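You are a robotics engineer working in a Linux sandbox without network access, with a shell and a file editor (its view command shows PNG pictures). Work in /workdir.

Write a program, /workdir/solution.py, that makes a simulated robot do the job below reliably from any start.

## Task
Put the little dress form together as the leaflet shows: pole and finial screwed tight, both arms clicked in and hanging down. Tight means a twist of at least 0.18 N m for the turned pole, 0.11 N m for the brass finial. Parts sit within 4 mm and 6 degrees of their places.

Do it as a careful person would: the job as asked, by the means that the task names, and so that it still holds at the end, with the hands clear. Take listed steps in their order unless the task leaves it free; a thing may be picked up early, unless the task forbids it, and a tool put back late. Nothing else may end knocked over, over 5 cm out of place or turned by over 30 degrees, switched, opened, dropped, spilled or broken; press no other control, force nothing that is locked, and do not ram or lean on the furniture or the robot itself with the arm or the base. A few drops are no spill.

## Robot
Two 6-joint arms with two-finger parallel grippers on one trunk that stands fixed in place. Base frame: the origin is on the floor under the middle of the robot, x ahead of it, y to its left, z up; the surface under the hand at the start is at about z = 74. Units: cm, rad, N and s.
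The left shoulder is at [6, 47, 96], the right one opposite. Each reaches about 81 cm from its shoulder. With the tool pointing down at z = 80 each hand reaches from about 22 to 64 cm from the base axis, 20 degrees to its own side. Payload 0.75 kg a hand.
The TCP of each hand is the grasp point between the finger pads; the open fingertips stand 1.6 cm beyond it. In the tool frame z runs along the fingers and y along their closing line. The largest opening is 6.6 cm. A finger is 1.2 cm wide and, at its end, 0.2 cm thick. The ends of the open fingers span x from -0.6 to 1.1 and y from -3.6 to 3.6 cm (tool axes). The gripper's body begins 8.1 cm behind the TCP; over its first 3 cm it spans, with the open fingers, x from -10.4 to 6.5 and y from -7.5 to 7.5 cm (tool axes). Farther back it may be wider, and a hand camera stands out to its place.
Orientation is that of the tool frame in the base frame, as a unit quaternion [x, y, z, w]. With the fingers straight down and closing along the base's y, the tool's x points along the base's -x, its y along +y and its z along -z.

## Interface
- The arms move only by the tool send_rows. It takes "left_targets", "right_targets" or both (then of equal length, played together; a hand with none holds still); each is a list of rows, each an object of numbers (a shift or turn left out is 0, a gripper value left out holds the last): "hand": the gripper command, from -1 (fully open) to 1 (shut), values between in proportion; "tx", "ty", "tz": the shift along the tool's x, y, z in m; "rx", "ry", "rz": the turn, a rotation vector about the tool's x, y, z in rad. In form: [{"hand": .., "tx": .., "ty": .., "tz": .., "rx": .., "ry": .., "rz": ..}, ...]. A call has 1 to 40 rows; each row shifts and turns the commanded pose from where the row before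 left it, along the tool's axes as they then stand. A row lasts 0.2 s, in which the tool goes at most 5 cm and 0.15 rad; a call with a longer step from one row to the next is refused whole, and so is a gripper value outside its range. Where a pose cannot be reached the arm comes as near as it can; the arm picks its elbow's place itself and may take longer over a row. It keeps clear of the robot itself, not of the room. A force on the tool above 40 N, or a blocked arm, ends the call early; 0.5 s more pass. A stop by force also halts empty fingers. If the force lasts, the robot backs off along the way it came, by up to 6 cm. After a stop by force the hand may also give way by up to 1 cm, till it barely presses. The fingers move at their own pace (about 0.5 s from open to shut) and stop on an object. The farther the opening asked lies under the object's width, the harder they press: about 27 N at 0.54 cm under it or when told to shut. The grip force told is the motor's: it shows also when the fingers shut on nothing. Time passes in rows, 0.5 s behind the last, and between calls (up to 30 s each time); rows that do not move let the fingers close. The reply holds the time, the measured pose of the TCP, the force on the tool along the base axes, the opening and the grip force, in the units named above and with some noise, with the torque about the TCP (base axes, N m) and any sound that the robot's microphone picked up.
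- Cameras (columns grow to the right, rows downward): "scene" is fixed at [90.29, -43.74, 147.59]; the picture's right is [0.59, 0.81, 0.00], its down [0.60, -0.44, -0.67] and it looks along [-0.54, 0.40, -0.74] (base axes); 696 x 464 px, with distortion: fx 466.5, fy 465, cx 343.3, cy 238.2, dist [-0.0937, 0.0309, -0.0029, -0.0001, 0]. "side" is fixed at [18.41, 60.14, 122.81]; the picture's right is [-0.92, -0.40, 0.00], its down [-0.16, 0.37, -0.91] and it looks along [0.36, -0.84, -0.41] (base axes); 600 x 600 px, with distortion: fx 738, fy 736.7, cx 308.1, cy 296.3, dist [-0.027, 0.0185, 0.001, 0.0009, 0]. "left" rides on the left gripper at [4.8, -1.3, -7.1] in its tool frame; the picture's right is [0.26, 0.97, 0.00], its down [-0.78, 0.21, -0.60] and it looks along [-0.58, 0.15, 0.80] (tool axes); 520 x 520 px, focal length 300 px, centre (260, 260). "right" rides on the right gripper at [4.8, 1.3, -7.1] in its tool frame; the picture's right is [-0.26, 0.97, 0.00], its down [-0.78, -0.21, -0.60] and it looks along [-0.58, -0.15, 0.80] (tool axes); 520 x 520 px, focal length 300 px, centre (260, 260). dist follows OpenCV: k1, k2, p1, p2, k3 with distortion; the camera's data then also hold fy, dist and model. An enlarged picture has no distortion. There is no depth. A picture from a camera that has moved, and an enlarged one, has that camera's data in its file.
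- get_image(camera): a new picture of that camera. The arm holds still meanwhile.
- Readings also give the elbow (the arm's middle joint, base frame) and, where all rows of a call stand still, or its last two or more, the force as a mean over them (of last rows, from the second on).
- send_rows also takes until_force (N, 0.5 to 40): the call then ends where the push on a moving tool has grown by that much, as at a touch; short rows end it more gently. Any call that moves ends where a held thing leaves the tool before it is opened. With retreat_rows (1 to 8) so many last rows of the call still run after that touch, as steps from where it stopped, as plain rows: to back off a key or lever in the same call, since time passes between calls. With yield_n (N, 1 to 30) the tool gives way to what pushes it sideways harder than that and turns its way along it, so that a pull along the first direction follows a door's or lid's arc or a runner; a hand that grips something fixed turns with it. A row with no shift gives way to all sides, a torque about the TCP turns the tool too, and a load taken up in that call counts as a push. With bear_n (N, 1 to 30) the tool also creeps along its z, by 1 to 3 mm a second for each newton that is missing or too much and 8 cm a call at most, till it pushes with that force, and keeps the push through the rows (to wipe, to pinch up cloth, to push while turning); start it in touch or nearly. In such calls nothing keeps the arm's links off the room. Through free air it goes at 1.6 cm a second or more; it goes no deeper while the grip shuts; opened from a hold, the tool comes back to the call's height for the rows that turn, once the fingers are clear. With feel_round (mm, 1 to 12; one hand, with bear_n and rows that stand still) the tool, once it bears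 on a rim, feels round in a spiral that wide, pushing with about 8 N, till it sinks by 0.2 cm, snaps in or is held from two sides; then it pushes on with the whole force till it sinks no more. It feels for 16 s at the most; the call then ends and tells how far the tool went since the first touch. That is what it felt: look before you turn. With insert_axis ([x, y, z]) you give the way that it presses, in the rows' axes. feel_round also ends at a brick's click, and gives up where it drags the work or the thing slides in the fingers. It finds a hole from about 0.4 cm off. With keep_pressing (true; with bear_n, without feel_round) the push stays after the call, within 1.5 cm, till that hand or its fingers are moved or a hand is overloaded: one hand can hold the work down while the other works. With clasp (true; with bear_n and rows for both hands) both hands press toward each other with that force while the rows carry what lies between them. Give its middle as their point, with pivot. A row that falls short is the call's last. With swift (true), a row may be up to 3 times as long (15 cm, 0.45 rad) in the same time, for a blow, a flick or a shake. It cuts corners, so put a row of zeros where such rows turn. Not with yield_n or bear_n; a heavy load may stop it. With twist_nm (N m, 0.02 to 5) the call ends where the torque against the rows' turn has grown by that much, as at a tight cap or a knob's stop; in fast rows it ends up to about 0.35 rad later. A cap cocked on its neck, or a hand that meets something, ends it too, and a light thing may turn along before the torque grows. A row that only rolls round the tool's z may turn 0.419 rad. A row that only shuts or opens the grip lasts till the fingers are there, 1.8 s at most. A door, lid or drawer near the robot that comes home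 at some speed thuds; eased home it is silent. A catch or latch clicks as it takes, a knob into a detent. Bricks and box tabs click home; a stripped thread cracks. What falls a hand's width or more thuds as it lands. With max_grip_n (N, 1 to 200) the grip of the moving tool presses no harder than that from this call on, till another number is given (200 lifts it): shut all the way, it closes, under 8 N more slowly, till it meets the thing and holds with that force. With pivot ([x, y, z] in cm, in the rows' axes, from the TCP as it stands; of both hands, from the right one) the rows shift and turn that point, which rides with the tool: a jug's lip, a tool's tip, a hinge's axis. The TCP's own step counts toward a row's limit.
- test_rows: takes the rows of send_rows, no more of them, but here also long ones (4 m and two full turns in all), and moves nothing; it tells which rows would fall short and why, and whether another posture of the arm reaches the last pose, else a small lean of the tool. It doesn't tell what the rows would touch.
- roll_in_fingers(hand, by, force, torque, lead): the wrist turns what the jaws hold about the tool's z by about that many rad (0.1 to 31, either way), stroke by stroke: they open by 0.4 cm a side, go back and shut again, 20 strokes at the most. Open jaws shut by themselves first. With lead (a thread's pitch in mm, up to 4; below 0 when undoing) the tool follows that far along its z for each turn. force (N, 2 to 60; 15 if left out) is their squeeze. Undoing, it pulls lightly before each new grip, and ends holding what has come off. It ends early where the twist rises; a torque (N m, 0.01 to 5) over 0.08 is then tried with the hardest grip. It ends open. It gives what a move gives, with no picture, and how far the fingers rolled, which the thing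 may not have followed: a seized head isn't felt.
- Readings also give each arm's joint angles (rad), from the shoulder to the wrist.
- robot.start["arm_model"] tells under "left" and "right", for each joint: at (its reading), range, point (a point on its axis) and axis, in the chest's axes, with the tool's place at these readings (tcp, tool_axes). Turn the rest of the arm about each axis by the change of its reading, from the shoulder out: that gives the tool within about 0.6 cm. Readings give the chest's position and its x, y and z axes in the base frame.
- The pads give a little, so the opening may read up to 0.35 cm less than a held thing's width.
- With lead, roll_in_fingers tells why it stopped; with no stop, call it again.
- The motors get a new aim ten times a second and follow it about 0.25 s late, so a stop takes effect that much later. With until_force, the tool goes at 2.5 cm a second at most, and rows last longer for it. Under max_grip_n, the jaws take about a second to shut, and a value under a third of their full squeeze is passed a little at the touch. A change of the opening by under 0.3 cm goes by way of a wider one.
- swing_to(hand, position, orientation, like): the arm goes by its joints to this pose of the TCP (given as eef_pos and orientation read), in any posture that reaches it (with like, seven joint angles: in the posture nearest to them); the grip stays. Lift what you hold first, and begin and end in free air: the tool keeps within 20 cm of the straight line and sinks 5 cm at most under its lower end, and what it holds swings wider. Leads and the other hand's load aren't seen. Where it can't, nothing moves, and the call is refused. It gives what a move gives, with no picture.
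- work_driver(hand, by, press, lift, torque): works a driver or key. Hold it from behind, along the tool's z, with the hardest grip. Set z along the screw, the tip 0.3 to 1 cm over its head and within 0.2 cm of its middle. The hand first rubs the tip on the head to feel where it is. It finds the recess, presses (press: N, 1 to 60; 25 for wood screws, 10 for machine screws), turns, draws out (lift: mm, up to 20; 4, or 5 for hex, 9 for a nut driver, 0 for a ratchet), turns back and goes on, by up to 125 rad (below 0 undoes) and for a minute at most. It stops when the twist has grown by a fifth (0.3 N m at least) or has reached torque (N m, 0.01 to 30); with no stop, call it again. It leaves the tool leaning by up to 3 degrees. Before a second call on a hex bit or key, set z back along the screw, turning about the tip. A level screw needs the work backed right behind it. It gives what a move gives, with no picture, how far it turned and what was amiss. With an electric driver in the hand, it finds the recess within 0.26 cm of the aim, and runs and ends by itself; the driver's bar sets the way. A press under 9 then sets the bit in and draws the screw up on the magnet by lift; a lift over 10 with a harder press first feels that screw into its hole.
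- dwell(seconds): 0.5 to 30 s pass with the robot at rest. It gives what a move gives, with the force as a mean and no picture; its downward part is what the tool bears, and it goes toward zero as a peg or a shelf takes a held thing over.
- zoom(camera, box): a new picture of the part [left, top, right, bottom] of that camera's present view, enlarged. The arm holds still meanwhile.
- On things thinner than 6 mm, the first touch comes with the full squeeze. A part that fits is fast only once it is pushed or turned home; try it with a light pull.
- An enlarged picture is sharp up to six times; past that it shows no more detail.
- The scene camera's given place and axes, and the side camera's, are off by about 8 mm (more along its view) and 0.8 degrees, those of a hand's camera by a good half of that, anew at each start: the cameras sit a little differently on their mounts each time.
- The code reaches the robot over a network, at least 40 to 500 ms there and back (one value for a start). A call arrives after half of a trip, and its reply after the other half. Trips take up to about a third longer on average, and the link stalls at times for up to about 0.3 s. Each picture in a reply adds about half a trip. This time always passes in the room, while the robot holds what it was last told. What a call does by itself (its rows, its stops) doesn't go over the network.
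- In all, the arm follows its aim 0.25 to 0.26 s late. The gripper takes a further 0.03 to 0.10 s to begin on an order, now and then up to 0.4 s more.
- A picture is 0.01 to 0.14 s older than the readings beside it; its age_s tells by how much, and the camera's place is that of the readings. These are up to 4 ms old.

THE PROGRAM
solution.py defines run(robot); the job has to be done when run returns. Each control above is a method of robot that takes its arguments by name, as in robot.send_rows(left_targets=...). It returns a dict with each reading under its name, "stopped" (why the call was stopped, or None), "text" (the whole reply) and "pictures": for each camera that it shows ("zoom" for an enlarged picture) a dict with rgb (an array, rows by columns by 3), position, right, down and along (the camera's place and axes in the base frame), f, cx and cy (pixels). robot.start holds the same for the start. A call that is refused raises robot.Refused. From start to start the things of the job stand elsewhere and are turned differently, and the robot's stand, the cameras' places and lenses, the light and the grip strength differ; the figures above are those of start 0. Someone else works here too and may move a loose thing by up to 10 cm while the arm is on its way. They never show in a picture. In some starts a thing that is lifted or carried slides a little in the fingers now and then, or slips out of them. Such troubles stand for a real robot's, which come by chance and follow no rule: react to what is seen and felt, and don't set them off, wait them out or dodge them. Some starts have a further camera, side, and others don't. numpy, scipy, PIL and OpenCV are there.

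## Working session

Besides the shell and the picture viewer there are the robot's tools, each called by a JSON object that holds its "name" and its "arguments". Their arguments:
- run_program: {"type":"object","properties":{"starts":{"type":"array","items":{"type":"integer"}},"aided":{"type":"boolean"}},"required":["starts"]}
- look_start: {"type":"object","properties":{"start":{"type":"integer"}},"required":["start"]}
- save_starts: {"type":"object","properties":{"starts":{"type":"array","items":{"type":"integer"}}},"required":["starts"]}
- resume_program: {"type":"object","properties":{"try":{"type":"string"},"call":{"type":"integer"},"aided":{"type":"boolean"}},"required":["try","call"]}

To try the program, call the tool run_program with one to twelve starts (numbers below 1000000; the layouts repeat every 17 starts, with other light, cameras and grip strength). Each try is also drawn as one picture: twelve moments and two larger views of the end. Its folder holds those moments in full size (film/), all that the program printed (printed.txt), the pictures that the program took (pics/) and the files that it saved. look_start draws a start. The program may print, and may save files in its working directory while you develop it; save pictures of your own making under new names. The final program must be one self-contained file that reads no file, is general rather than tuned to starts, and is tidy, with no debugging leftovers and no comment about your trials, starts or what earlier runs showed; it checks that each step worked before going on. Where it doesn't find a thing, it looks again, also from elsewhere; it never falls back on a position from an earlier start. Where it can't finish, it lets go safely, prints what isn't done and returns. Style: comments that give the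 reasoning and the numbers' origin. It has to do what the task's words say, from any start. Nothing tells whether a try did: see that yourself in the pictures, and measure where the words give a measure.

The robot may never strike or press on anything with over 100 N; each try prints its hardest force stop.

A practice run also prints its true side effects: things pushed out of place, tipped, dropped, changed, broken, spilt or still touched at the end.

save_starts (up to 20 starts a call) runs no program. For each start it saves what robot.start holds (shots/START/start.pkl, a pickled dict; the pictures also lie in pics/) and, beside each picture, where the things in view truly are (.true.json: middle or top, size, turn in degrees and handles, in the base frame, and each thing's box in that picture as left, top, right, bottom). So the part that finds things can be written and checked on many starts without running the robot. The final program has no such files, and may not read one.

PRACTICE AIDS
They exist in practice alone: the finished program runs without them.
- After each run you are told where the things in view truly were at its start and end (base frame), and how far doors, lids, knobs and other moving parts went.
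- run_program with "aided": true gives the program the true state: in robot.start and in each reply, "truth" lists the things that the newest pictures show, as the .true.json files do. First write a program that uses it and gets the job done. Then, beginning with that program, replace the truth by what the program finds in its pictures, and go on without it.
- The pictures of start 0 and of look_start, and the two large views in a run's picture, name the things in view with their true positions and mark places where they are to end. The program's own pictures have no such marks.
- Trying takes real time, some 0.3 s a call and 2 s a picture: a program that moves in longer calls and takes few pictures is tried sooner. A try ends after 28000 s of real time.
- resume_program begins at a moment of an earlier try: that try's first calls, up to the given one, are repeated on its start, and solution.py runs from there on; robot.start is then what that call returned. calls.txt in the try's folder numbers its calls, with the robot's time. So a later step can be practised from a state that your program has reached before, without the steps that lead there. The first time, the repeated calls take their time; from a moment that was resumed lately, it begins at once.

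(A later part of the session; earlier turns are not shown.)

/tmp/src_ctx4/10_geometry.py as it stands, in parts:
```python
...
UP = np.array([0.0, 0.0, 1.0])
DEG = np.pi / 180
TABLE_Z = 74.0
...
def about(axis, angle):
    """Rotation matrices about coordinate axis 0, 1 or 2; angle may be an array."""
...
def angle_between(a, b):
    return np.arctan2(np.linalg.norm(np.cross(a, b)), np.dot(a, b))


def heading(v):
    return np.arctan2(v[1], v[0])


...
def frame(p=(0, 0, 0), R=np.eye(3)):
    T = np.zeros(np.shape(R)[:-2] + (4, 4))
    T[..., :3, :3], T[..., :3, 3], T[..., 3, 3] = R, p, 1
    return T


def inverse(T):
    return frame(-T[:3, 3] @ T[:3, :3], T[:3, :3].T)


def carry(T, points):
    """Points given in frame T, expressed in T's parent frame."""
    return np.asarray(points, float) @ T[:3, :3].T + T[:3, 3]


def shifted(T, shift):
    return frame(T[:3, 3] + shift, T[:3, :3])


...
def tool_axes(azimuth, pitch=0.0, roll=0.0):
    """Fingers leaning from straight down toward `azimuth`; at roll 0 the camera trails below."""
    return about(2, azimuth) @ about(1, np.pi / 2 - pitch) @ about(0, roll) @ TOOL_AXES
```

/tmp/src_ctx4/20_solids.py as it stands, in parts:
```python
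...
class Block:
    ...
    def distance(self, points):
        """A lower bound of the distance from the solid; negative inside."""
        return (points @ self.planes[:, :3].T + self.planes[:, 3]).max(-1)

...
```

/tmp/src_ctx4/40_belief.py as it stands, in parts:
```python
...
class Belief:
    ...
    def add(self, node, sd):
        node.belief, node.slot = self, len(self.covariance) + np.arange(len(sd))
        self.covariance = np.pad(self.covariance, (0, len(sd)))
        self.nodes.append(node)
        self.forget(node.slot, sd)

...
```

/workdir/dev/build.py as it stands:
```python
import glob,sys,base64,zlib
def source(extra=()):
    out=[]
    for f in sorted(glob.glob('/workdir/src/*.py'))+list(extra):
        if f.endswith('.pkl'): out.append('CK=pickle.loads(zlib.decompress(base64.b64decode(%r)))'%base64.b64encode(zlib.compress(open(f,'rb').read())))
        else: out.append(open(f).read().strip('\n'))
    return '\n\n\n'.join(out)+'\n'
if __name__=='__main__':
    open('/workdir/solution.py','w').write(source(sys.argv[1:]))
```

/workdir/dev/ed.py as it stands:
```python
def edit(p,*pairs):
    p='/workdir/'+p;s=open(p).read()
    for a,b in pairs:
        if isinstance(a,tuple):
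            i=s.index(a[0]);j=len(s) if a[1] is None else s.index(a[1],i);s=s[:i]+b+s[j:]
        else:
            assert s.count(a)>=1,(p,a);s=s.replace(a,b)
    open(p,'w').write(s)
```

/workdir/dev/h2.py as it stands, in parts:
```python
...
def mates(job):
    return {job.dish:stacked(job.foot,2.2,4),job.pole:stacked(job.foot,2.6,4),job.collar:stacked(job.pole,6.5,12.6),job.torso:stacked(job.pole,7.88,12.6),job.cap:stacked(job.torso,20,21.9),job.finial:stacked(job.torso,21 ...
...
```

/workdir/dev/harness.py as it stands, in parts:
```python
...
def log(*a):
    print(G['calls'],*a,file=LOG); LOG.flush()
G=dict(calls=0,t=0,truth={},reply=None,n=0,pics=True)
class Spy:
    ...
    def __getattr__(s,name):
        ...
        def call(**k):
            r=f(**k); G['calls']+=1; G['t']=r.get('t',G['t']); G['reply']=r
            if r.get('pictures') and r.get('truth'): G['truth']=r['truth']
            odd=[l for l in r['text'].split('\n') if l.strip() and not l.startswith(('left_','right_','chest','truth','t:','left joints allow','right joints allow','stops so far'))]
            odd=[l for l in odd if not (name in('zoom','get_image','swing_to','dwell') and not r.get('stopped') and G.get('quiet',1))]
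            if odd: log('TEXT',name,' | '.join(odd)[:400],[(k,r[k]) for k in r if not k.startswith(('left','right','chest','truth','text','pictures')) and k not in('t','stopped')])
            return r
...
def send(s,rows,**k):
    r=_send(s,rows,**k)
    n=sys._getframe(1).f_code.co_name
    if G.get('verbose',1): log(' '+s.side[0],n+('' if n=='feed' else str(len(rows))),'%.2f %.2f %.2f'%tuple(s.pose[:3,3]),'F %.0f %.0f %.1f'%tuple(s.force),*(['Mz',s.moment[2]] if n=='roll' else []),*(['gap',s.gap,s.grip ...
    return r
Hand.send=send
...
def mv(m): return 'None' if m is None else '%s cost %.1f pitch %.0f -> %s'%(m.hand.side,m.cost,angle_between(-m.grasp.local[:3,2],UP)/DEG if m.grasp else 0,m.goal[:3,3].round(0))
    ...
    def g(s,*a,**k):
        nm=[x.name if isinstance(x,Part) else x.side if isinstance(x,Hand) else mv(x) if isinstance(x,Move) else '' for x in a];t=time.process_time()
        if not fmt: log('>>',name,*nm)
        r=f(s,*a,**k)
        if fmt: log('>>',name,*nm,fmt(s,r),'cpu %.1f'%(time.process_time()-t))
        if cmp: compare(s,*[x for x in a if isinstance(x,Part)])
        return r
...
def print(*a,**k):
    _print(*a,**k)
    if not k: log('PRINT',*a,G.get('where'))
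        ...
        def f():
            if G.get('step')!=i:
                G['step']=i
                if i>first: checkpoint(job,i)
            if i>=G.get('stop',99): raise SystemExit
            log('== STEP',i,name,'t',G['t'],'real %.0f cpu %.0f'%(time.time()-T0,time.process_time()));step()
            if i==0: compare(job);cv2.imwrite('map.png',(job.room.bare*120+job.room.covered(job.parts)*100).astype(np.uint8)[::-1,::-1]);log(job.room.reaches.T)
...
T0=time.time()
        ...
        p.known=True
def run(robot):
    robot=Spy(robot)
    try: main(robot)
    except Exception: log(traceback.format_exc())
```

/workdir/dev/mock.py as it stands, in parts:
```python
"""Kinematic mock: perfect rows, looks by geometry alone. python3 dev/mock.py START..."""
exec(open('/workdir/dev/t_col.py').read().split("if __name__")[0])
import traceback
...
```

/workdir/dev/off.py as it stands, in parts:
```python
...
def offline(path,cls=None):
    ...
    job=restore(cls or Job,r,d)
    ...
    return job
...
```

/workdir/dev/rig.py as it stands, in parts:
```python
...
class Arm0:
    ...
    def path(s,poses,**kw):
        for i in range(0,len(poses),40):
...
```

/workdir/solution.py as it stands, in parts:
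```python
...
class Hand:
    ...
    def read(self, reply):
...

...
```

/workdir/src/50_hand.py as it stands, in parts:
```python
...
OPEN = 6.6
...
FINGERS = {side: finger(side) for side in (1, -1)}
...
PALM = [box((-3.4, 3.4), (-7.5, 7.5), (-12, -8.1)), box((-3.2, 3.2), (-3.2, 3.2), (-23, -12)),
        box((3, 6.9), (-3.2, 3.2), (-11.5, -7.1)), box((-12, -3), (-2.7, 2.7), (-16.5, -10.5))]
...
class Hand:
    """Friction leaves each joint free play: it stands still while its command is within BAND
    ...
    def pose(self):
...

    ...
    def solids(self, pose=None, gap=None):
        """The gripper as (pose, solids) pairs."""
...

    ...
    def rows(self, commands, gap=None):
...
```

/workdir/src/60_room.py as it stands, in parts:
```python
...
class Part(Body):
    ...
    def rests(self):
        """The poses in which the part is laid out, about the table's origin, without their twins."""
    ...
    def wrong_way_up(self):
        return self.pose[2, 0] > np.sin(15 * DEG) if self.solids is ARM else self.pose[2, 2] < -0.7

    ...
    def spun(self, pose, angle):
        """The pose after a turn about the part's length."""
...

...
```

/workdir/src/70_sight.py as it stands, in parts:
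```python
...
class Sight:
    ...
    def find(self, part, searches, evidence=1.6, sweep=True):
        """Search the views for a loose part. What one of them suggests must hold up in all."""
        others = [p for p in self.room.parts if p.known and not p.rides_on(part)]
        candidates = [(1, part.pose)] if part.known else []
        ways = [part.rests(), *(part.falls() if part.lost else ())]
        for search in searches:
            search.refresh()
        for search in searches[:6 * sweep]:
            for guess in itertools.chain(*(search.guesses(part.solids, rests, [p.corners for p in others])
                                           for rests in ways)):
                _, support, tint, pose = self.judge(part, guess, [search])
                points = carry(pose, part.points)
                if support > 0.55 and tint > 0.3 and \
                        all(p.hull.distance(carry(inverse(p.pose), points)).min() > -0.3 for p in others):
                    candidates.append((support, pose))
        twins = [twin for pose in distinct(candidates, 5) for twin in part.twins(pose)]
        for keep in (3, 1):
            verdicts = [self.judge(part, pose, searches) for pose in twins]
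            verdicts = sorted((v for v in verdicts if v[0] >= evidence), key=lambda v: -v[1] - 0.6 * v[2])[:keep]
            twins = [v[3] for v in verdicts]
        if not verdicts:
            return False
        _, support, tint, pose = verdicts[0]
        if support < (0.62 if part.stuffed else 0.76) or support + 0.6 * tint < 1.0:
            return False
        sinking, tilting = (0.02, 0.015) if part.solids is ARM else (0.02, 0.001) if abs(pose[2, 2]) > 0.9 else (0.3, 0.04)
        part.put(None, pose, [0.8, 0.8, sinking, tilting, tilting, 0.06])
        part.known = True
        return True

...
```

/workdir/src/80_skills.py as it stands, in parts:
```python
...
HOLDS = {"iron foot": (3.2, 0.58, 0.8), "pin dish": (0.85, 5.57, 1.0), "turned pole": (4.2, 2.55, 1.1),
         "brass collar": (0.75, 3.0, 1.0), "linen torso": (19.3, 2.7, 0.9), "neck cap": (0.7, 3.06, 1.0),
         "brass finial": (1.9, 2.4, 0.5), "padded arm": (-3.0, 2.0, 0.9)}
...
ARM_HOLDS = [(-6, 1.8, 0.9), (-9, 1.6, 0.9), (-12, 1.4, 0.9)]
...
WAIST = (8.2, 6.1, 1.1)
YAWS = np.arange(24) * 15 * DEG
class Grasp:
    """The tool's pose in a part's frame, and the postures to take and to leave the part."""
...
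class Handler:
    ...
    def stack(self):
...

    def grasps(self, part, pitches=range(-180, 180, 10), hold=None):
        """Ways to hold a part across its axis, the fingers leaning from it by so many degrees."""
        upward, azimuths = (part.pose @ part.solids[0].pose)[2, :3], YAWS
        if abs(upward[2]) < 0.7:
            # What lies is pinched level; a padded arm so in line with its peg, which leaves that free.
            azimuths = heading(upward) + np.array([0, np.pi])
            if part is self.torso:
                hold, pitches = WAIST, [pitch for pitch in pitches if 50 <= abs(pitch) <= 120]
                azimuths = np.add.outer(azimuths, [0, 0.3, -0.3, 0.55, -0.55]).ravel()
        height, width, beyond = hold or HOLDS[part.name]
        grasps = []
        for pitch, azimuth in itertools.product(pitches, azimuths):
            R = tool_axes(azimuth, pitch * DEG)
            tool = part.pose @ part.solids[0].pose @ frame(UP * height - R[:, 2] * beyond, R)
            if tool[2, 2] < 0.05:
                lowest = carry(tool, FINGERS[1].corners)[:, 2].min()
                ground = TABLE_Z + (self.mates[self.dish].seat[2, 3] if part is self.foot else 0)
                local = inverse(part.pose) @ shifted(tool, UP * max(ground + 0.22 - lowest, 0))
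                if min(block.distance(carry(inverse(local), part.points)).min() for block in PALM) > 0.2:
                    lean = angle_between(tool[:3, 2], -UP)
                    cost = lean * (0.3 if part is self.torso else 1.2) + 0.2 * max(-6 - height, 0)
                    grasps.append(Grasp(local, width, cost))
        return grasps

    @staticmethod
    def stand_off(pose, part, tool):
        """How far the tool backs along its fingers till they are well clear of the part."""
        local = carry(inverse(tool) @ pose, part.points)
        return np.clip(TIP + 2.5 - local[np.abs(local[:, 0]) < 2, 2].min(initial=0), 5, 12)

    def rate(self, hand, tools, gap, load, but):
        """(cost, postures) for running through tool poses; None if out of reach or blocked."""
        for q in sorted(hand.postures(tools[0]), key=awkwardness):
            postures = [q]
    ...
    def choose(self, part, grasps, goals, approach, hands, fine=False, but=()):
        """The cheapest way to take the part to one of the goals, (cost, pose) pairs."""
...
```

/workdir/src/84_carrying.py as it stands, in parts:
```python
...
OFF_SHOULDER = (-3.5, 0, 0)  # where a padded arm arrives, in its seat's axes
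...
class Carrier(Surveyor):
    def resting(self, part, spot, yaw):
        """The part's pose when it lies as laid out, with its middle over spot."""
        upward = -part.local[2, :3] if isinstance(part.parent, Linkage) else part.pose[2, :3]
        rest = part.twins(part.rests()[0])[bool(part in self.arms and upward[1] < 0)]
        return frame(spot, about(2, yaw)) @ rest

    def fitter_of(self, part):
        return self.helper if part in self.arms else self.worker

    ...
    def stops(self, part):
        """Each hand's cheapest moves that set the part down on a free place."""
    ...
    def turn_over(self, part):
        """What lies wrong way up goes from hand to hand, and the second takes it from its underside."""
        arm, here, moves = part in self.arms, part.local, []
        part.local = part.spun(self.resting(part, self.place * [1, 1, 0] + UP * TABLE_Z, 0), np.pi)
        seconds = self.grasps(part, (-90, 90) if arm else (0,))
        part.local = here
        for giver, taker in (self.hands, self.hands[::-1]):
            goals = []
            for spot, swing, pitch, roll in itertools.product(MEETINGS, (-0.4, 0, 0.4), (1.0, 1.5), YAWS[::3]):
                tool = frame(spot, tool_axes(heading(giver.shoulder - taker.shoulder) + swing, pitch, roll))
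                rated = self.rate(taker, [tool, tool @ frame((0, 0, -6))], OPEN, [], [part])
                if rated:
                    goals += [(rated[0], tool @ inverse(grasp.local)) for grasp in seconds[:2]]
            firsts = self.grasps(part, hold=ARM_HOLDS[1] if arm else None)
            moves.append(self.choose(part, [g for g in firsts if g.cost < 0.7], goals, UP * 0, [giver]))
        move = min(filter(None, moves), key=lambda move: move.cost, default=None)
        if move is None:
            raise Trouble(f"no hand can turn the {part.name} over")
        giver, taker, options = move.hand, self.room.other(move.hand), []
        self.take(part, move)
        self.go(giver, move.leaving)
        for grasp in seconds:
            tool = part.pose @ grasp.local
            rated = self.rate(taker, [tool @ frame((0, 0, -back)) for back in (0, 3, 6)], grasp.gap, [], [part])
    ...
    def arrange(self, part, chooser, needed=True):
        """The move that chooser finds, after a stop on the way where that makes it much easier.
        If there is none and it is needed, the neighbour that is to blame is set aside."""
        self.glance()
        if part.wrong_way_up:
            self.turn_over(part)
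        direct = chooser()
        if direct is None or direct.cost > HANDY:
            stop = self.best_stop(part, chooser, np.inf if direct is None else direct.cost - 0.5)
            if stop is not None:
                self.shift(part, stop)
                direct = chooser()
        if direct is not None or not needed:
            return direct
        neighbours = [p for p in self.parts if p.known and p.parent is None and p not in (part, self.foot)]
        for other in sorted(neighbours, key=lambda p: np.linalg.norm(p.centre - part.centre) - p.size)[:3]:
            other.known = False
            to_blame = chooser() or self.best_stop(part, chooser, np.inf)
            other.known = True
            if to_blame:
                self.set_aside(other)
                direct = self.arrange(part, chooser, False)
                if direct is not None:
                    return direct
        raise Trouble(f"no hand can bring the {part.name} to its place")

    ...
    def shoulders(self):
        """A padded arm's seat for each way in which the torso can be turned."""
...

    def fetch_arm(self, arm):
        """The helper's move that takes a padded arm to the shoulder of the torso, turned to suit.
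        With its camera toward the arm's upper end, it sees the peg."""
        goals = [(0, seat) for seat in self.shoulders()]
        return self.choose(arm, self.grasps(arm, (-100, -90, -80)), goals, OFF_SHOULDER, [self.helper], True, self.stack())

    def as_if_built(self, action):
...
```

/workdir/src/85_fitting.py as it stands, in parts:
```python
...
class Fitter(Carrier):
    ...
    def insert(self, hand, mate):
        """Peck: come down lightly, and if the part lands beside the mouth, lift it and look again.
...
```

View /tmp/s.png

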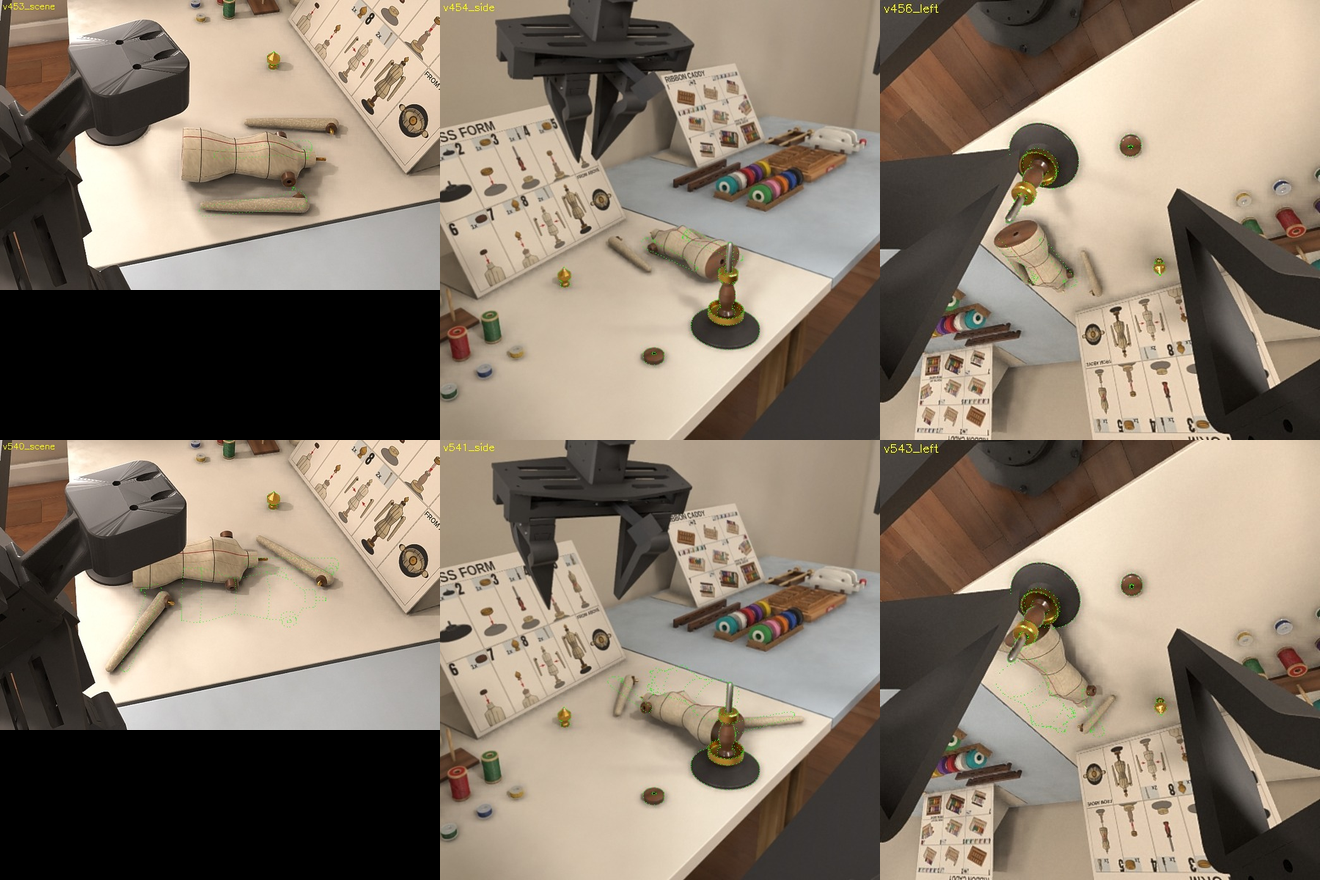

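```bash
cd /workdir && python3 - <<'EOF'
import sys; sys.path.insert(0,'/workdir/dev')
from ed import edit
edit('src/70_sight.py',
 ('''                points = carry(pose, part.points)
                if support > 0.55 and tint > 0.3 and \\
                        all(p.hull.distance(carry(inverse(p.pose), points)).min() > -0.3 for p in others):
''','''                # It does not lie within another part, though one that has fallen may be propped on it.
                depths = (p.hull.distance(carry(inverse(p.pose) @ pose, part.points)) for p in others)
                if support > 0.55 and tint > 0.3 and all(np.quantile(d, 0.08 * part.lost) > -0.3 for d in depths):
'''))
EOF
cat > dev/drops.py <<'EOF'
_send2=Hand.send
def send(s,rows,**k):
    D=G.get('drops',{});names=[f.name for f in traceback.extract_stack()]
    if s.held is not None and s.held.name.split()[-1] in D and len(rows)>12 and 'go' in names and ('put_down' not in names or s.held.name=='iron foot'):
        n=int(D.pop(s.held.name.split()[-1])*(len(rows)-6))
        log('DROP',s.held.name,'row',n,'of',len(rows))
        r=_send2(s,rows[:n]+[dict(rows[n],hand=max(1-2*(s.gap+1.2)/OPEN,-1)),rows[n+1],{},{},{}]+[{'hand':1.0},{},{}],**k)
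        return dict(r,stopped='the held thing left the tool (test)')
    return _send2(s,rows,**k)
Hand.send=send
_main=main
def main(robot):
    if robot.start.get('t',1)==0:
        globals().pop('CK',None)
        key=min(DROPS,key=lambda p:np.linalg.norm(np.subtract(p,robot.start['left_eef_pos'])))
        G['drops']=dict(DROPS[key]);log('DROPS',G['drops'])
    _main(robot)
EOF
```

```text
(no output)
```

{"name": "save_starts", "arguments": {"starts": [35,37,40,41,42,44,45,46,47,48,49,50]}}

```text
shots/35: start.pkl, pics/000_scene.true.json, pics/000_right.true.json, pics/000_left.true.json, pics/000_side.true.json
shots/37: start.pkl, pics/000_scene.true.json, pics/000_right.true.json, pics/000_left.true.json, pics/000_side.true.json
shots/40: start.pkl, pics/000_scene.true.json, pics/000_right.true.json, pics/000_left.true.json, pics/000_side.true.json
shots/41: start.pkl, pics/000_scene.true.json, pics/000_right.true.json, pics/000_left.true.json, pics/000_side.true.json
shots/42: start.pkl, pics/000_scene.true.json, pics/000_right.true.json, pics/000_left.true.json, pics/000_side.true.json
shots/44: start.pkl, pics/000_scene.true.json, pics/000_right.true.json, pics/000_left.true.json, pics/000_side.true.json
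start 45: the simulator could not run this start; take another
shots/46: start.pkl, pics/000_scene.true.json, pics/000_right.true.json, pics/000_left.true.json, pics/000_side.true.json
shots/47: start.pkl, pics/000_scene.true.json, pics/000_right.true.json, pics/000_left.true.json, pics/000_side.true.json
shots/48: start.pkl, pics/000_scene.true.json, pics/000_right.true.json, pics/000_left.true.json, pics/000_side.true.json
shots/49: start.pkl, pics/000_scene.true.json, pics/000_right.true.json, pics/000_left.true.json, pics/000_side.true.json
shots/50: start.pkl, pics/000_scene.true.json, pics/000_right.true.json, pics/000_left.true.json, pics/000_side.true.json
```

```bash
cd /workdir && cat > dev/mkdrops.py <<'EOF'
import pickle,sys
D=eval(sys.argv[1])
open('/tmp/dropcfg.py','w').write('DROPS=%r\n'%{tuple(pickle.load(open('/workdir/shots/%d/start.pkl'%k,'rb'))['left_eef_pos']):v for k,v in D.items()})
EOF
python3 dev/mkdrops.py "{35:dict(dish=.6,finial=.7,arm=.7),37:dict(pole=.6,cap=.8),40:dict(collar=.6,torso=.5),41:dict(torso=.2,arm=.3,foot=.5)}" && cat /tmp/dropcfg.py && python3 dev/build.py dev/harness.py /tmp/dropcfg.py dev/drops.py runs/036_start43/st/463.pkl && python3 -c "import ast;ast.parse(open('solution.py').read())"
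```

```text
DROPS={(27.44, 9.33, 107.09): {'dish': 0.6, 'finial': 0.7, 'arm': 0.7}, (36.77, 19.78, 99.88): {'pole': 0.6, 'cap': 0.8}, (36.64, 20.15, 101.89): {'collar': 0.6, 'torso': 0.5}, (34.36, 7.86, 97.72): {'torso': 0.2, 'arm': 0.3, 'foot': 0.5}}
```

{"name": "resume_program", "arguments": {"try": "036_start43", "call": 463, "aided": true}}

```text
start 43: the program ran to its end; ended at 1802 s after 432 calls; force stops 0; side effects: none; picture: runs/038_start43/film.png
truly, at the start (base frame, cm): iron foot middle [48.5, 7.0, 76.0], turned -90.0 degrees; pin dish middle [52.7, 25.3, 74.7], turned 13.0 degrees; brass collar middle [47.3, 16.4, 74.7], turned 72.0 degrees; linen torso middle [38.1, -6.1, 85.0], turned -118.0 degrees; neck cap middle [36.9, 13.1, 74.5], turned -52.0 degrees; padded arm middle [53.0, -11.6, 74.9], turned -10.0 degrees; padded arm middle [57.2, -3.6, 74.9], turned 176.0 degrees; turned pole middle [63.6, 7.3, 80.3], turned -121.0 degrees; brass finial middle [65.4, 17.0, 75.8], turned -133.0 degrees; full bobbin middle [55.5, 34.7, 74.6], turned -90.0 degrees; full bobbin middle [55.5, 40.0, 74.6], turned -90.0 degrees; cotton reel middle [61.5, 34.7, 76.2], turned -90.0 degrees; satin ribbon reel middle [57.0, -39.2, 77.1], turned 155.0 degrees; full bobbin middle [55.5, 45.3, 74.6], turned -90.0 degrees
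truly, at the end (base frame, cm): iron foot middle [35.6, 9.7, 76.0], turned -133.0 degrees; pin dish middle [35.7, 9.7, 76.9], turned -40.0 degrees; linen torso middle [35.6, 9.6, 95.3], turned -93.0 degrees; neck cap middle [35.7, 9.6, 104.9], turned 68.0 degrees; padded arm middle [35.4, 3.7, 93.5], turned -3.0 degrees; padded arm middle [63.4, 1.1, 74.9], turned 168.0 degrees; turned pole middle [35.6, 9.7, 82.9], turned -63.0 degrees; brass finial middle [35.6, 9.6, 107.2], turned 144.0 degrees; satin ribbon reel middle [57.0, -39.2, 77.1], turned 155.0 degrees; satin ribbon reel middle [57.0, -43.6, 77.1], turned 155.0 degrees; satin ribbon reel middle [57.0, -48.0, 77.1], turned 154.0 degrees; full bobbin middle [55.5, 40.0, 74.6], turned -90.0 degrees; full bobbin middle [55.5, 34.7, 74.6], turned -90.0 degrees; full bobbin middle [55.5, 45.3, 74.6], turned -90.0 degrees; reel rest middle [57.0, -48.0, 75.0], turned -90.0 degrees; full bobbin middle [55.5, 50.6, 74.6], turned -90.0 degrees
Step 8, the second padded arm: no hand can bring the padded arm to its place.
Step 8, the second padded arm: no hand can bring the padded arm to its place.
Step 8, the second padded arm: no hand can bring the padded arm to its place.
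Step 8, the second padded arm: no hand can bring the padded arm to its place.
Step 8, the second padded arm: no hand can bring the padded arm to its place.
Not done: 8, the second padded arm; a last look
```

```bash
cd /workdir; awk '$1<=530' runs/038_start43/log.txt | cut -c1-170 | head -90; grep -n "arrange\|PRINT\|STEP" runs/038_start43/log.txt | cut -c1-150 | tail -32
```

```text
463 == STEP 5 5, the torso t 0 real 1422 cpu 1
464 v464_scene f883 torso 0.91/1/0.6, arm 0.85/1/0.7, arm 0.68/1/1.0 d[ 0.41 -0.24  0.  ]
465 v465_side f696 foot 1.01/0/0.5, dish 0.89/0/0.8, torso 0.81/2/0.9 d[-0.02 -0.04  0.08], cap 1.00/0/1.0, collar 0.64/0/0.9, pole 0.82/0/0.6, finial 0.86/0/1.0, arm 0.5
465 >> arrange padded arm   right cost 0.7 pitch 90 -> [ 32.  11. 100.] cpu 0.3
466 v466_scene f883 torso 0.90/1/0.6, arm 0.85/0/0.7, arm 0.67/1/1.0 d[ 0.36 -0.2  -0.01]
467 v467_side f696 foot 1.01/0/0.5, dish 0.90/0/0.8, torso 0.81/1/0.9, collar 0.64/0/0.9, cap 1.00/0/1.0, pole 0.87/0/0.6, finial 0.86/0/1.0, arm 0.63/5/1.0
467 >> arrange padded arm   None cpu 0.6
468 v468_scene f883 torso 0.91/0/0.6, arm 0.85/0/0.7, arm 0.69/1/1.0 d[ 0.37 -0.2  -0.01]
469 v469_side f696 foot 1.01/0/0.5, dish 0.91/0/0.8, torso 0.81/0/0.9, collar 0.64/0/0.9, cap 1.00/0/1.0, pole 0.85/0/0.6, finial 0.86/0/1.0, arm 0.65/3/1.0
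469 >> arrange linen torso  right cost 0.6 pitch 100 -> [36. 10. 84.] cpu 0.4
469 >> take linen torso right cost 0.6 pitch 100 -> [36. 10. 84.]
470  r send21 52.39 -6.31 82.94 F 6 4 -1.6 q [0.67 0.9  0.94 0.14 1.08 0.86]
471 v471_right f432 torso 0.88/1/0.8, arm 0.65/0/0.3, arm 0.55/1/0.7 d[-0.25 -0.27 -0.01]
472  r send6 52.33 -6.29 83.88 F 0 1 -1.2
473  r send1 52.35 -6.28 83.90 F 1 0 -0.9
474  r send9 53.33 -4.97 80.60 F -3 -2 1.3
475 v475_right f384 torso 0.87/1/0.8, arm 0.69/1/0.4, arm 0.46/0/0.5 d[-0.11 -0.01 -0.01]
476  r send2 52.95 -4.70 79.02 F -3 -2 0.7
476      left [ 0.18 -0.17  0.16]
477  r send2 53.22 -4.55 78.64 F -6 -6 1.4
477      left [-0.01 -0.17 -0.03]
478  r send2 53.27 -4.61 78.34 F -7 -5 1.5
478      left [-0.01 -0.01 -0.07]
479  r send2 53.37 -4.58 78.14 F -2 -1 1.2
479      left [-0.06  0.03 -0.11]
480  r send1 53.44 -4.54 78.09 F 3 3 2.7
481  r send8 53.10 -4.83 79.88 F -2 -2 -2.9
482  r send6 53.48 -4.57 80.89 F -0 0 -3.5
483 v483_right f300 arm 0.70/1/0.3, SPIN -0.2, torso 0.87/4/0.7 d[ 0.07  0.19 -0.04], arm 0.84/0/0.1 d[-0.26  0.27 -0.01]
484  r send16 52.44 4.70 92.69 F 4 3 -3.5 q [ 0.84  0.74  1.22 -0.15  0.22  0.62]
486  r send21 36.08 8.55 100.51 F 1 2 -2.3 q [ 0.98  0.61  1.72 -0.31 -0.91  0.19]
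487 v487_right f300 torso 0.89/1/0.7
488  l send24 22.40 12.90 97.18 F 1 -1 0.7 q [-1.44 -0.06  2.15  0.84  0.97 -1.67]
488 >> aim left    True cpu 0.2
489 v489_left f365 pole 0.80/1/0.5 d[-0.09 -0.04 -0.09], collar 0.83/3/0.9, cap 0.99/1/0.6, finial 0.90/0/1.0, torso 0.94/2/0.8 d[-0.16 -0.03 -0.03], arm 0.85/1/1.0, arm 
489 >> insert right 
490  r send6 36.08 8.72 98.89 F -2 -2 -1.0
491  r send2 36.14 8.70 98.59 F -0 -2 0.0
492 v492_left f380 pole 0.79/1/0.4, collar 0.86/1/0.9, finial 0.90/0/1.0, arm 0.73/2/0.5, torso 0.93/2/0.9 d[-0.09  0.04  0.06], arm 0.59/3/0.9 d[ 1.42 -0.04  0.02]
493  r send2 36.08 8.71 98.35 F -1 -2 0.3
494  r send2 36.11 8.71 97.93 F -1 -1 -0.5
495  r send2 35.97 8.76 97.50 F -1 -2 0.1
496  r send2 35.94 8.78 97.12 F -2 -3 0.6
497  r send2 36.01 8.71 97.08 F -0 -2 -0.6
498  r send2 36.04 8.69 96.63 F -1 -2 1.1
499  r send2 35.98 8.77 96.56 F -2 -3 0.4
500 v500_left f410 pole 0.78/1/0.3, finial 0.98/0/1.0, collar 0.85/1/0.9, torso 0.93/0/0.9, arm 0.43/2/0.4 d[ 1.04 -0.73  0.01]
500 >> standing_out linen torso  4.01 aside 0.08 cpu 0.0
501  r send2 36.04 8.80 96.13 F -4 -5 -0.3
502  r send2 36.10 8.76 95.83 F -2 -3 0.7
503  r send2 36.16 8.76 95.40 F -3 -4 0.3
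504  r send2 36.16 8.74 94.97 F -2 -4 0.6
505  r send2 36.14 8.76 94.54 F -2 -4 0.4
506  r send2 36.14 8.74 94.21 F -3 -4 0.2
507  r send2 36.15 8.82 93.84 F -2 -4 0.6
508  r send2 36.16 8.80 93.40 F -2 -3 1.1
509  r send2 36.16 8.77 93.07 F -2 -4 0.3
510  r send2 36.14 8.76 92.69 F -2 -3 -0.3
511  r send2 36.16 8.81 92.65 F -3 -5 3.6
512  r send2 36.22 8.92 92.65 F -5 -7 4.5
513  r send2 36.21 8.91 92.63 F -5 -7 6.8
514 v514_left f477 finial 0.97/1/1.0, torso 0.94/11/0.9 d[-0.2  -0.37  0.03]
514 >> standing_out linen torso  0.10 aside 0.09 cpu 0.0
515  r send1 36.17 8.90 92.63 F -4 -4 0.6
515 >> let_go right turned pole  
516  r send1 36.18 8.91 92.61 F 0 0 -0.1
517  r send9 34.28 3.20 91.49 F 2 2 -1.1
517 >> confirm left linen torso  
518 v518_left f488 finial 0.95/0/1.0, torso 0.95/1/1.0 d[-0.02  0.04  0.1 ], arm 0.61/2/0.5 d[-0.16 -0.51 -0.  ]
518 >> standing_out linen torso  0.09 aside 0.01 cpu 0.0
518    linen torso est [36.54  9.85 95.5 ] est-true [0.94 0.35 0.2 ] tilt est 0.2 true 0 yaw -44.0
519 CHECKPOINT 6 519 t 1058.9
519 == STEP 6 6, the neck cap t 1058.9 real 1545 cpu 7
520 v520_scene f883 foot 1.01/0/0.2, dish 0.87/2/0.2, torso 0.95/3/0.6, finial 0.90/0/1.0, arm 0.85/1/1.0, arm 0.71/1/1.0 d[-0.35 -0.62  0.01]
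521 v521_side f696 foot 1.01/0/0.5, dish 0.87/0/0.8, torso 0.89/1/1.0, cap 1.00/0/1.0, pole 0.82/0/0.3, finial 0.86/0/1.0, arm 0.76/1/1.0, arm 0.62/2/0.3 d[-0.27  1.14 -0
521 >> arrange neck cap  left cost 0.8 pitch 20 -> [ 36.  10. 105.] cpu 1.5
521 >> take neck cap left cost 0.8 pitch 20 -> [ 36.  10. 105.]
523  l send48 42.05 21.73 80.32 F -1 2 -0.6 q [-0.59  0.76  1.33 -0.08  1.45 -0.04]
524 v524_left f1625 cap 1.00/2/1.0 d[-0.05 -0.01  0.1 ]
525  l send5 41.79 21.75 80.14 F 6 -4 -0.4
526  l send1 41.74 21.70 80.15 F 2 -3 -1.3
527  l send7 41.11 22.38 78.23 F -2 2 1.0
528 v528_left f1445 cap 1.00/0/1.0
529  l send2 41.06 22.43 77.10 F 0 -0 1.2
529      left [-0.11  0.09 -0.03]
530  l send2 40.80 22.63 76.54 F 0 -1 1.4
530      left [-0.03 -0.01 -0.03]
1:463 == STEP 5 5, the torso t 0 real 1422 cpu 1
4:465 >> arrange padded arm   right cost 0.7 pitch 90 -> [ 32.  11. 100.] cpu 0.3
7:467 >> arrange padded arm   None cpu 0.6
10:469 >> arrange linen torso  right cost 0.6 pitch 100 -> [36. 10. 84.] cpu 0.4
73:519 == STEP 6 6, the neck cap t 1058.9 real 1545 cpu 7
76:521 >> arrange neck cap  left cost 0.8 pitch 20 -> [ 36.  10. 105.] cpu 1.5
132:566 == STEP 7 7, the finial, screwed tight t 1143.5 real 1660 cpu 12
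186:605 >> arrange brass finial  left cost 1.0 pitch 30 -> [ 36.  10. 106.] cpu 17.5
352:742 == STEP 8 8, the first padded arm t 1544.1 real 2414 cpu 36
394:774 >> arrange padded arm  right cost 0.8 pitch 90 -> [ 37.   5. 100.] cpu 3.2
463:830 == STEP 9 8, the second padded arm t 1700.1 real 2630 cpu 45
467:832 PRINT Step 8, the second padded arm: no hand can bring the padded arm to its place. ['finish', 'work', 'f', 'add_arms', 'hang', 'arrange']
484:847 == STEP 9 8, the second padded arm t 1739.0 real 2658 cpu 47
488:849 PRINT Step 8, the second padded arm: no hand can bring the padded arm to its place. ['finish', 'work', 'f', 'add_arms', 'hang', 'arrange']
503:860 == STEP 9 8, the second padded arm t 1756.1 real 2672 cpu 48
507:862 PRINT Step 8, the second padded arm: no hand can bring the padded arm to its place. ['finish', 'work', 'f', 'add_arms', 'hang', 'arrange']
522:873 == STEP 9 8, the second padded arm t 1773.1 real 2687 cpu 50
526:875 PRINT Step 8, the second padded arm: no hand can bring the padded arm to its place. ['finish', 'work', 'f', 'add_arms', 'hang', 'arrange']
541:886 == STEP 9 8, the second padded arm t 1789.9 real 2701 cpu 51
545:888 PRINT Step 8, the second padded arm: no hand can bring the padded arm to its place. ['finish', 'work', 'f', 'add_arms', 'hang', 'arrange']
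553:895 PRINT Not done: 8, the second padded arm; a last look ['finish', 'work', 'f', 'add_arms', 'hang', 'arrange']
```

View /workdir/runs/038_start43/film.png

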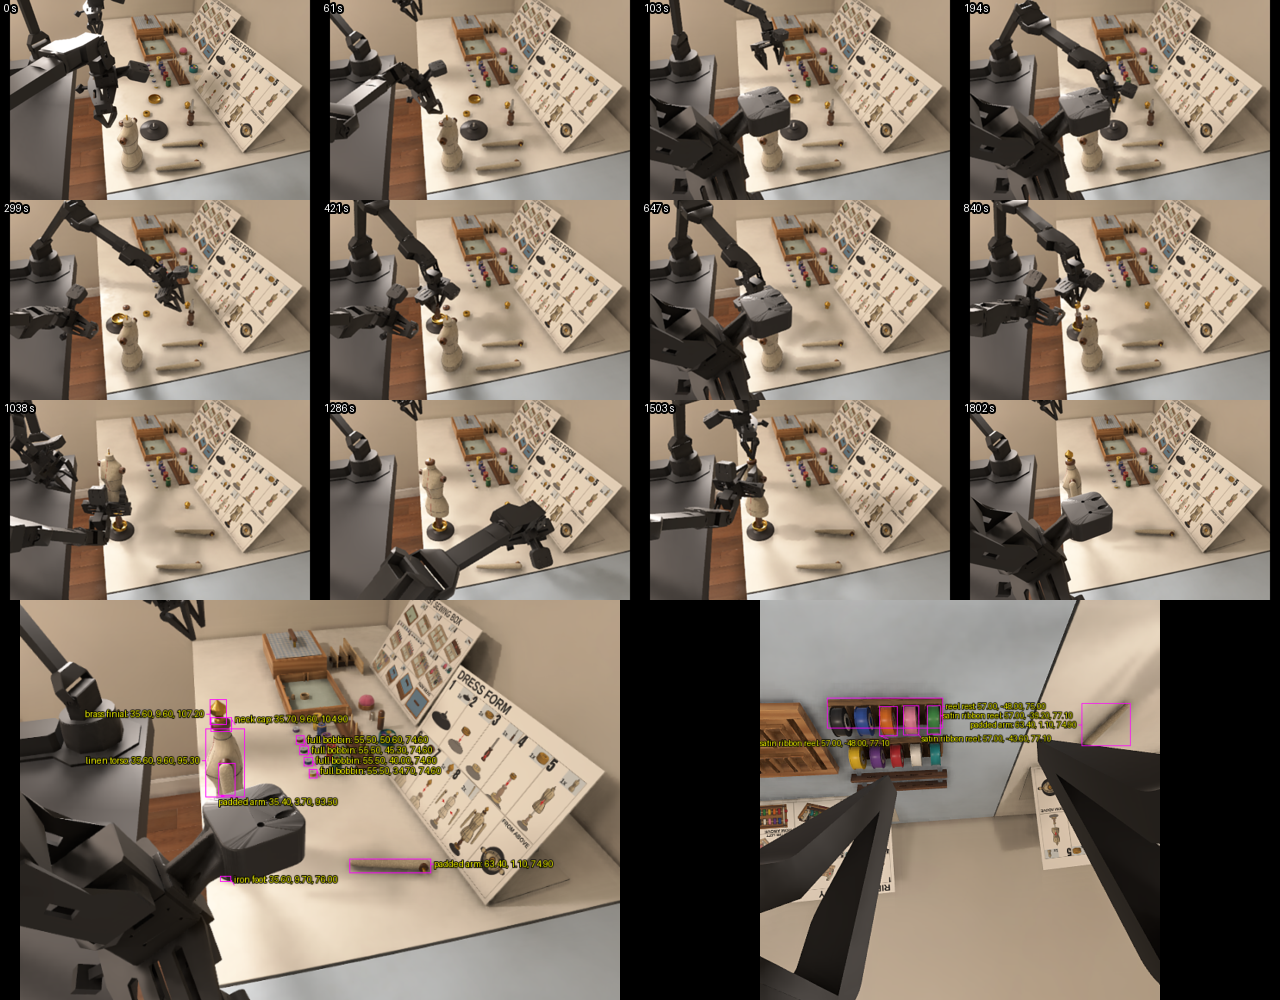

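```bash
cd /workdir && cat > /tmp/fix3.py <<'EOF'
import sys; sys.path.insert(0,'/workdir/dev')
from ed import edit
edit('src/80_skills.py',
 (('''    def grasps(self, part''','''    @staticmethod
    def stand_off'''),
 '''    def grasps(self, part, pitches=range(-180, 180, 10), hold=None, leans=(0, 0.3, -0.3)):
        """Ways to hold a part across its axis, the fingers pitched against it by so many degrees.
        What lies is pinched from above, or with the hand leaning to a side."""
        upward, azimuths = (part.pose @ part.solids[0].pose)[2, :3], YAWS
        if abs(upward[2]) < 0.7:
            if part is self.torso:
                hold, pitches, leans = WAIST, [p for p in pitches if 50 <= abs(p) <= 120], (*leans, 0.55, -0.55)
            azimuths = heading(upward) + np.add.outer([0, np.pi], leans).ravel()
        height, width, beyond = hold or HOLDS[part.name]
        ground = TABLE_Z + (self.mates[self.dish].seat[2, 3] if part is self.foot else 0)
        grasps = []
        for pitch, azimuth in itertools.product(pitches, azimuths):
            R = tool_axes(azimuth, pitch * DEG)
            tool = part.pose @ part.solids[0].pose @ frame(UP * height - R[:, 2] * beyond, R)
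            if tool[2, 2] < 0.05:
                # The fingertips stay off the ground, the lower one of a leaning hand only just.
                aslant = abs(tool[2, 1]) * (width / 2 + 1.1)
                too_low = ground + max(0.22, 0.05 + aslant) - carry(tool, FINGERS[1].corners)[:, 2].min()
                local = inverse(part.pose) @ shifted(tool, UP * max(too_low, 0))
                if min(block.distance(carry(inverse(local), part.points)).min() for block in PALM) > 0.2:
                    lean = angle_between(tool[:3, 2], -UP)
                    cost = 0.3 * lean if part is self.torso else 1.2 * lean + 1.5 * aslant
                    grasps.append(Grasp(local, width, cost + 0.2 * max(-6 - height, 0)))
        return grasps

'''))
edit('src/60_room.py',
 ('return self.pose[2, 0] > np.sin(15 * DEG) if','return self.pose[2, 0] > np.sin(28 * DEG) if'))
edit('src/84_carrying.py',
 (('''        """The part's pose when it lies as laid out''','''    def fitter_of'''),
 '''        """The part's pose when it lies as laid out, with its middle over spot. A padded arm gets
        its peg level on the nearer side, as far as a hand that leans by 0.7 rad brings it."""
        rest = part.rests()[0]
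        if part in self.arms:
            upward = -part.local[2, :3] if isinstance(part.parent, Linkage) else part.pose[2, :3]
            roll = np.arctan2(upward[0], upward[1])
            rest = part.spun(rest, np.clip(np.pi * np.round(roll / np.pi), roll - 0.7, roll + 0.7))
        return frame(spot, about(2, yaw)) @ rest

'''),
 ('''        arm, here, moves = part in self.arms, part.local, []
        part.local = part.spun(self.resting(part, self.place * [1, 1, 0] + UP * TABLE_Z, 0), np.pi)
        seconds = self.grasps(part, (-90, 90) if arm else (0,))
''','''        here, moves = part.local, []
        part.local = self.resting(part, self.place, 0)
        seconds = self.grasps(part, (0,))
'''),
 ('''            firsts = self.grasps(part, hold=ARM_HOLDS[1] if arm else None)
            moves.append(self.choose(part, [g for g in firsts if g.cost < 0.7], goals, UP * 0, [giver]))
''','''            moves.append(self.choose(part, [g for g in self.grasps(part) if g.cost < 0.7], goals, UP * 0, [giver]))
'''),
 ('''"""What lies wrong way up goes''','''"""A flat part that lies upside down goes'''),
 ('''            self.turn_over(part)
''','''            (self.set_aside if part in self.arms else self.turn_over)(part)
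'''),
 ('''        With its camera toward the arm's upper end, it sees the peg."""
        goals = [(0, seat) for seat in self.shoulders()]
        return self.choose(arm, self.grasps(arm, (-100, -90, -80)), goals, OFF_SHOULDER, [self.helper], True, self.stack())
''','''        The fingers close in line with the peg, and the camera, toward the arm's upper end, sees it."""
        grasps = [] if arm.wrong_way_up else self.grasps(arm, (-100, -90, -80), leans=(0,))
        goals = [(0, seat) for seat in self.shoulders()]
        return self.choose(arm, grasps, goals, OFF_SHOULDER, [self.helper], True, self.stack())
'''))
edit('dev/harness.py',
 ("            r=f(**k); G['calls']+=1;","            if time.time()-T0>G.get('cap',4300): raise SystemExit\n            r=f(**k); G['calls']+=1;"),
 ("def run(robot):\n","def run(robot):\n    global T0;T0=time.time()\n"))
edit('dev/drops.py',("def send(s,rows,**k):","def dropping(s,rows,**k):"),("Hand.send=send","Hand.send=dropping"))
edit('dev/harness.py',("    n=sys._getframe(1).f_code.co_name\n","    n=sys._getframe(1).f_code.co_name\n    if n=='dropping': n=sys._getframe(2).f_code.co_name\n"))
EOF
python3 /tmp/fix3.py; cat > /tmp/q.py <<'EOF'
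exec(open('/workdir/dev/off.py').read())
import time
f=sorted(glob.glob('/workdir/runs/038_start43/st/*.pkl'))[-1]
job=offline(f[9:]);arm=[a for a in job.arms if a.parent is None][0]
print(arm.pose.round(2),arm.wrong_way_up,job.room.reaches.T)
t=time.time()
for m in job.stops(arm): print(mv(m),(arm.pose@m.grasp.local)[:3,2:].T.round(2))
print(time.time()-t)
EOF
python3 /tmp/q.py
```

```text
[[-0.2   0.    0.98 70.45]
 [-0.98 -0.01 -0.2  -0.64]
 [ 0.01 -1.    0.01 74.98]
 [ 0.    0.    0.    1.  ]] False [[ 74.029  74.029  74.029  74.029  74.029  74.029  74.029  74.029  74.029]
 [  7.254  25.706   7.645  16.71   -6.033  13.357  17.497 -11.399  -3.34 ]]
left cost 5.1 pitch 119 -> [47.  2. 75.] [[ 0.42 -0.38 -0.82]
 [59.12  3.93 76.27]]
left cost 5.1 pitch 119 -> [49.  6. 75.] [[ 0.42 -0.38 -0.82]
 [59.12  3.93 76.27]]
left cost 5.3 pitch 119 -> [55. 11. 75.] [[ 0.42 -0.38 -0.82]
 [59.12  3.93 76.27]]
0.7694189548492432
```

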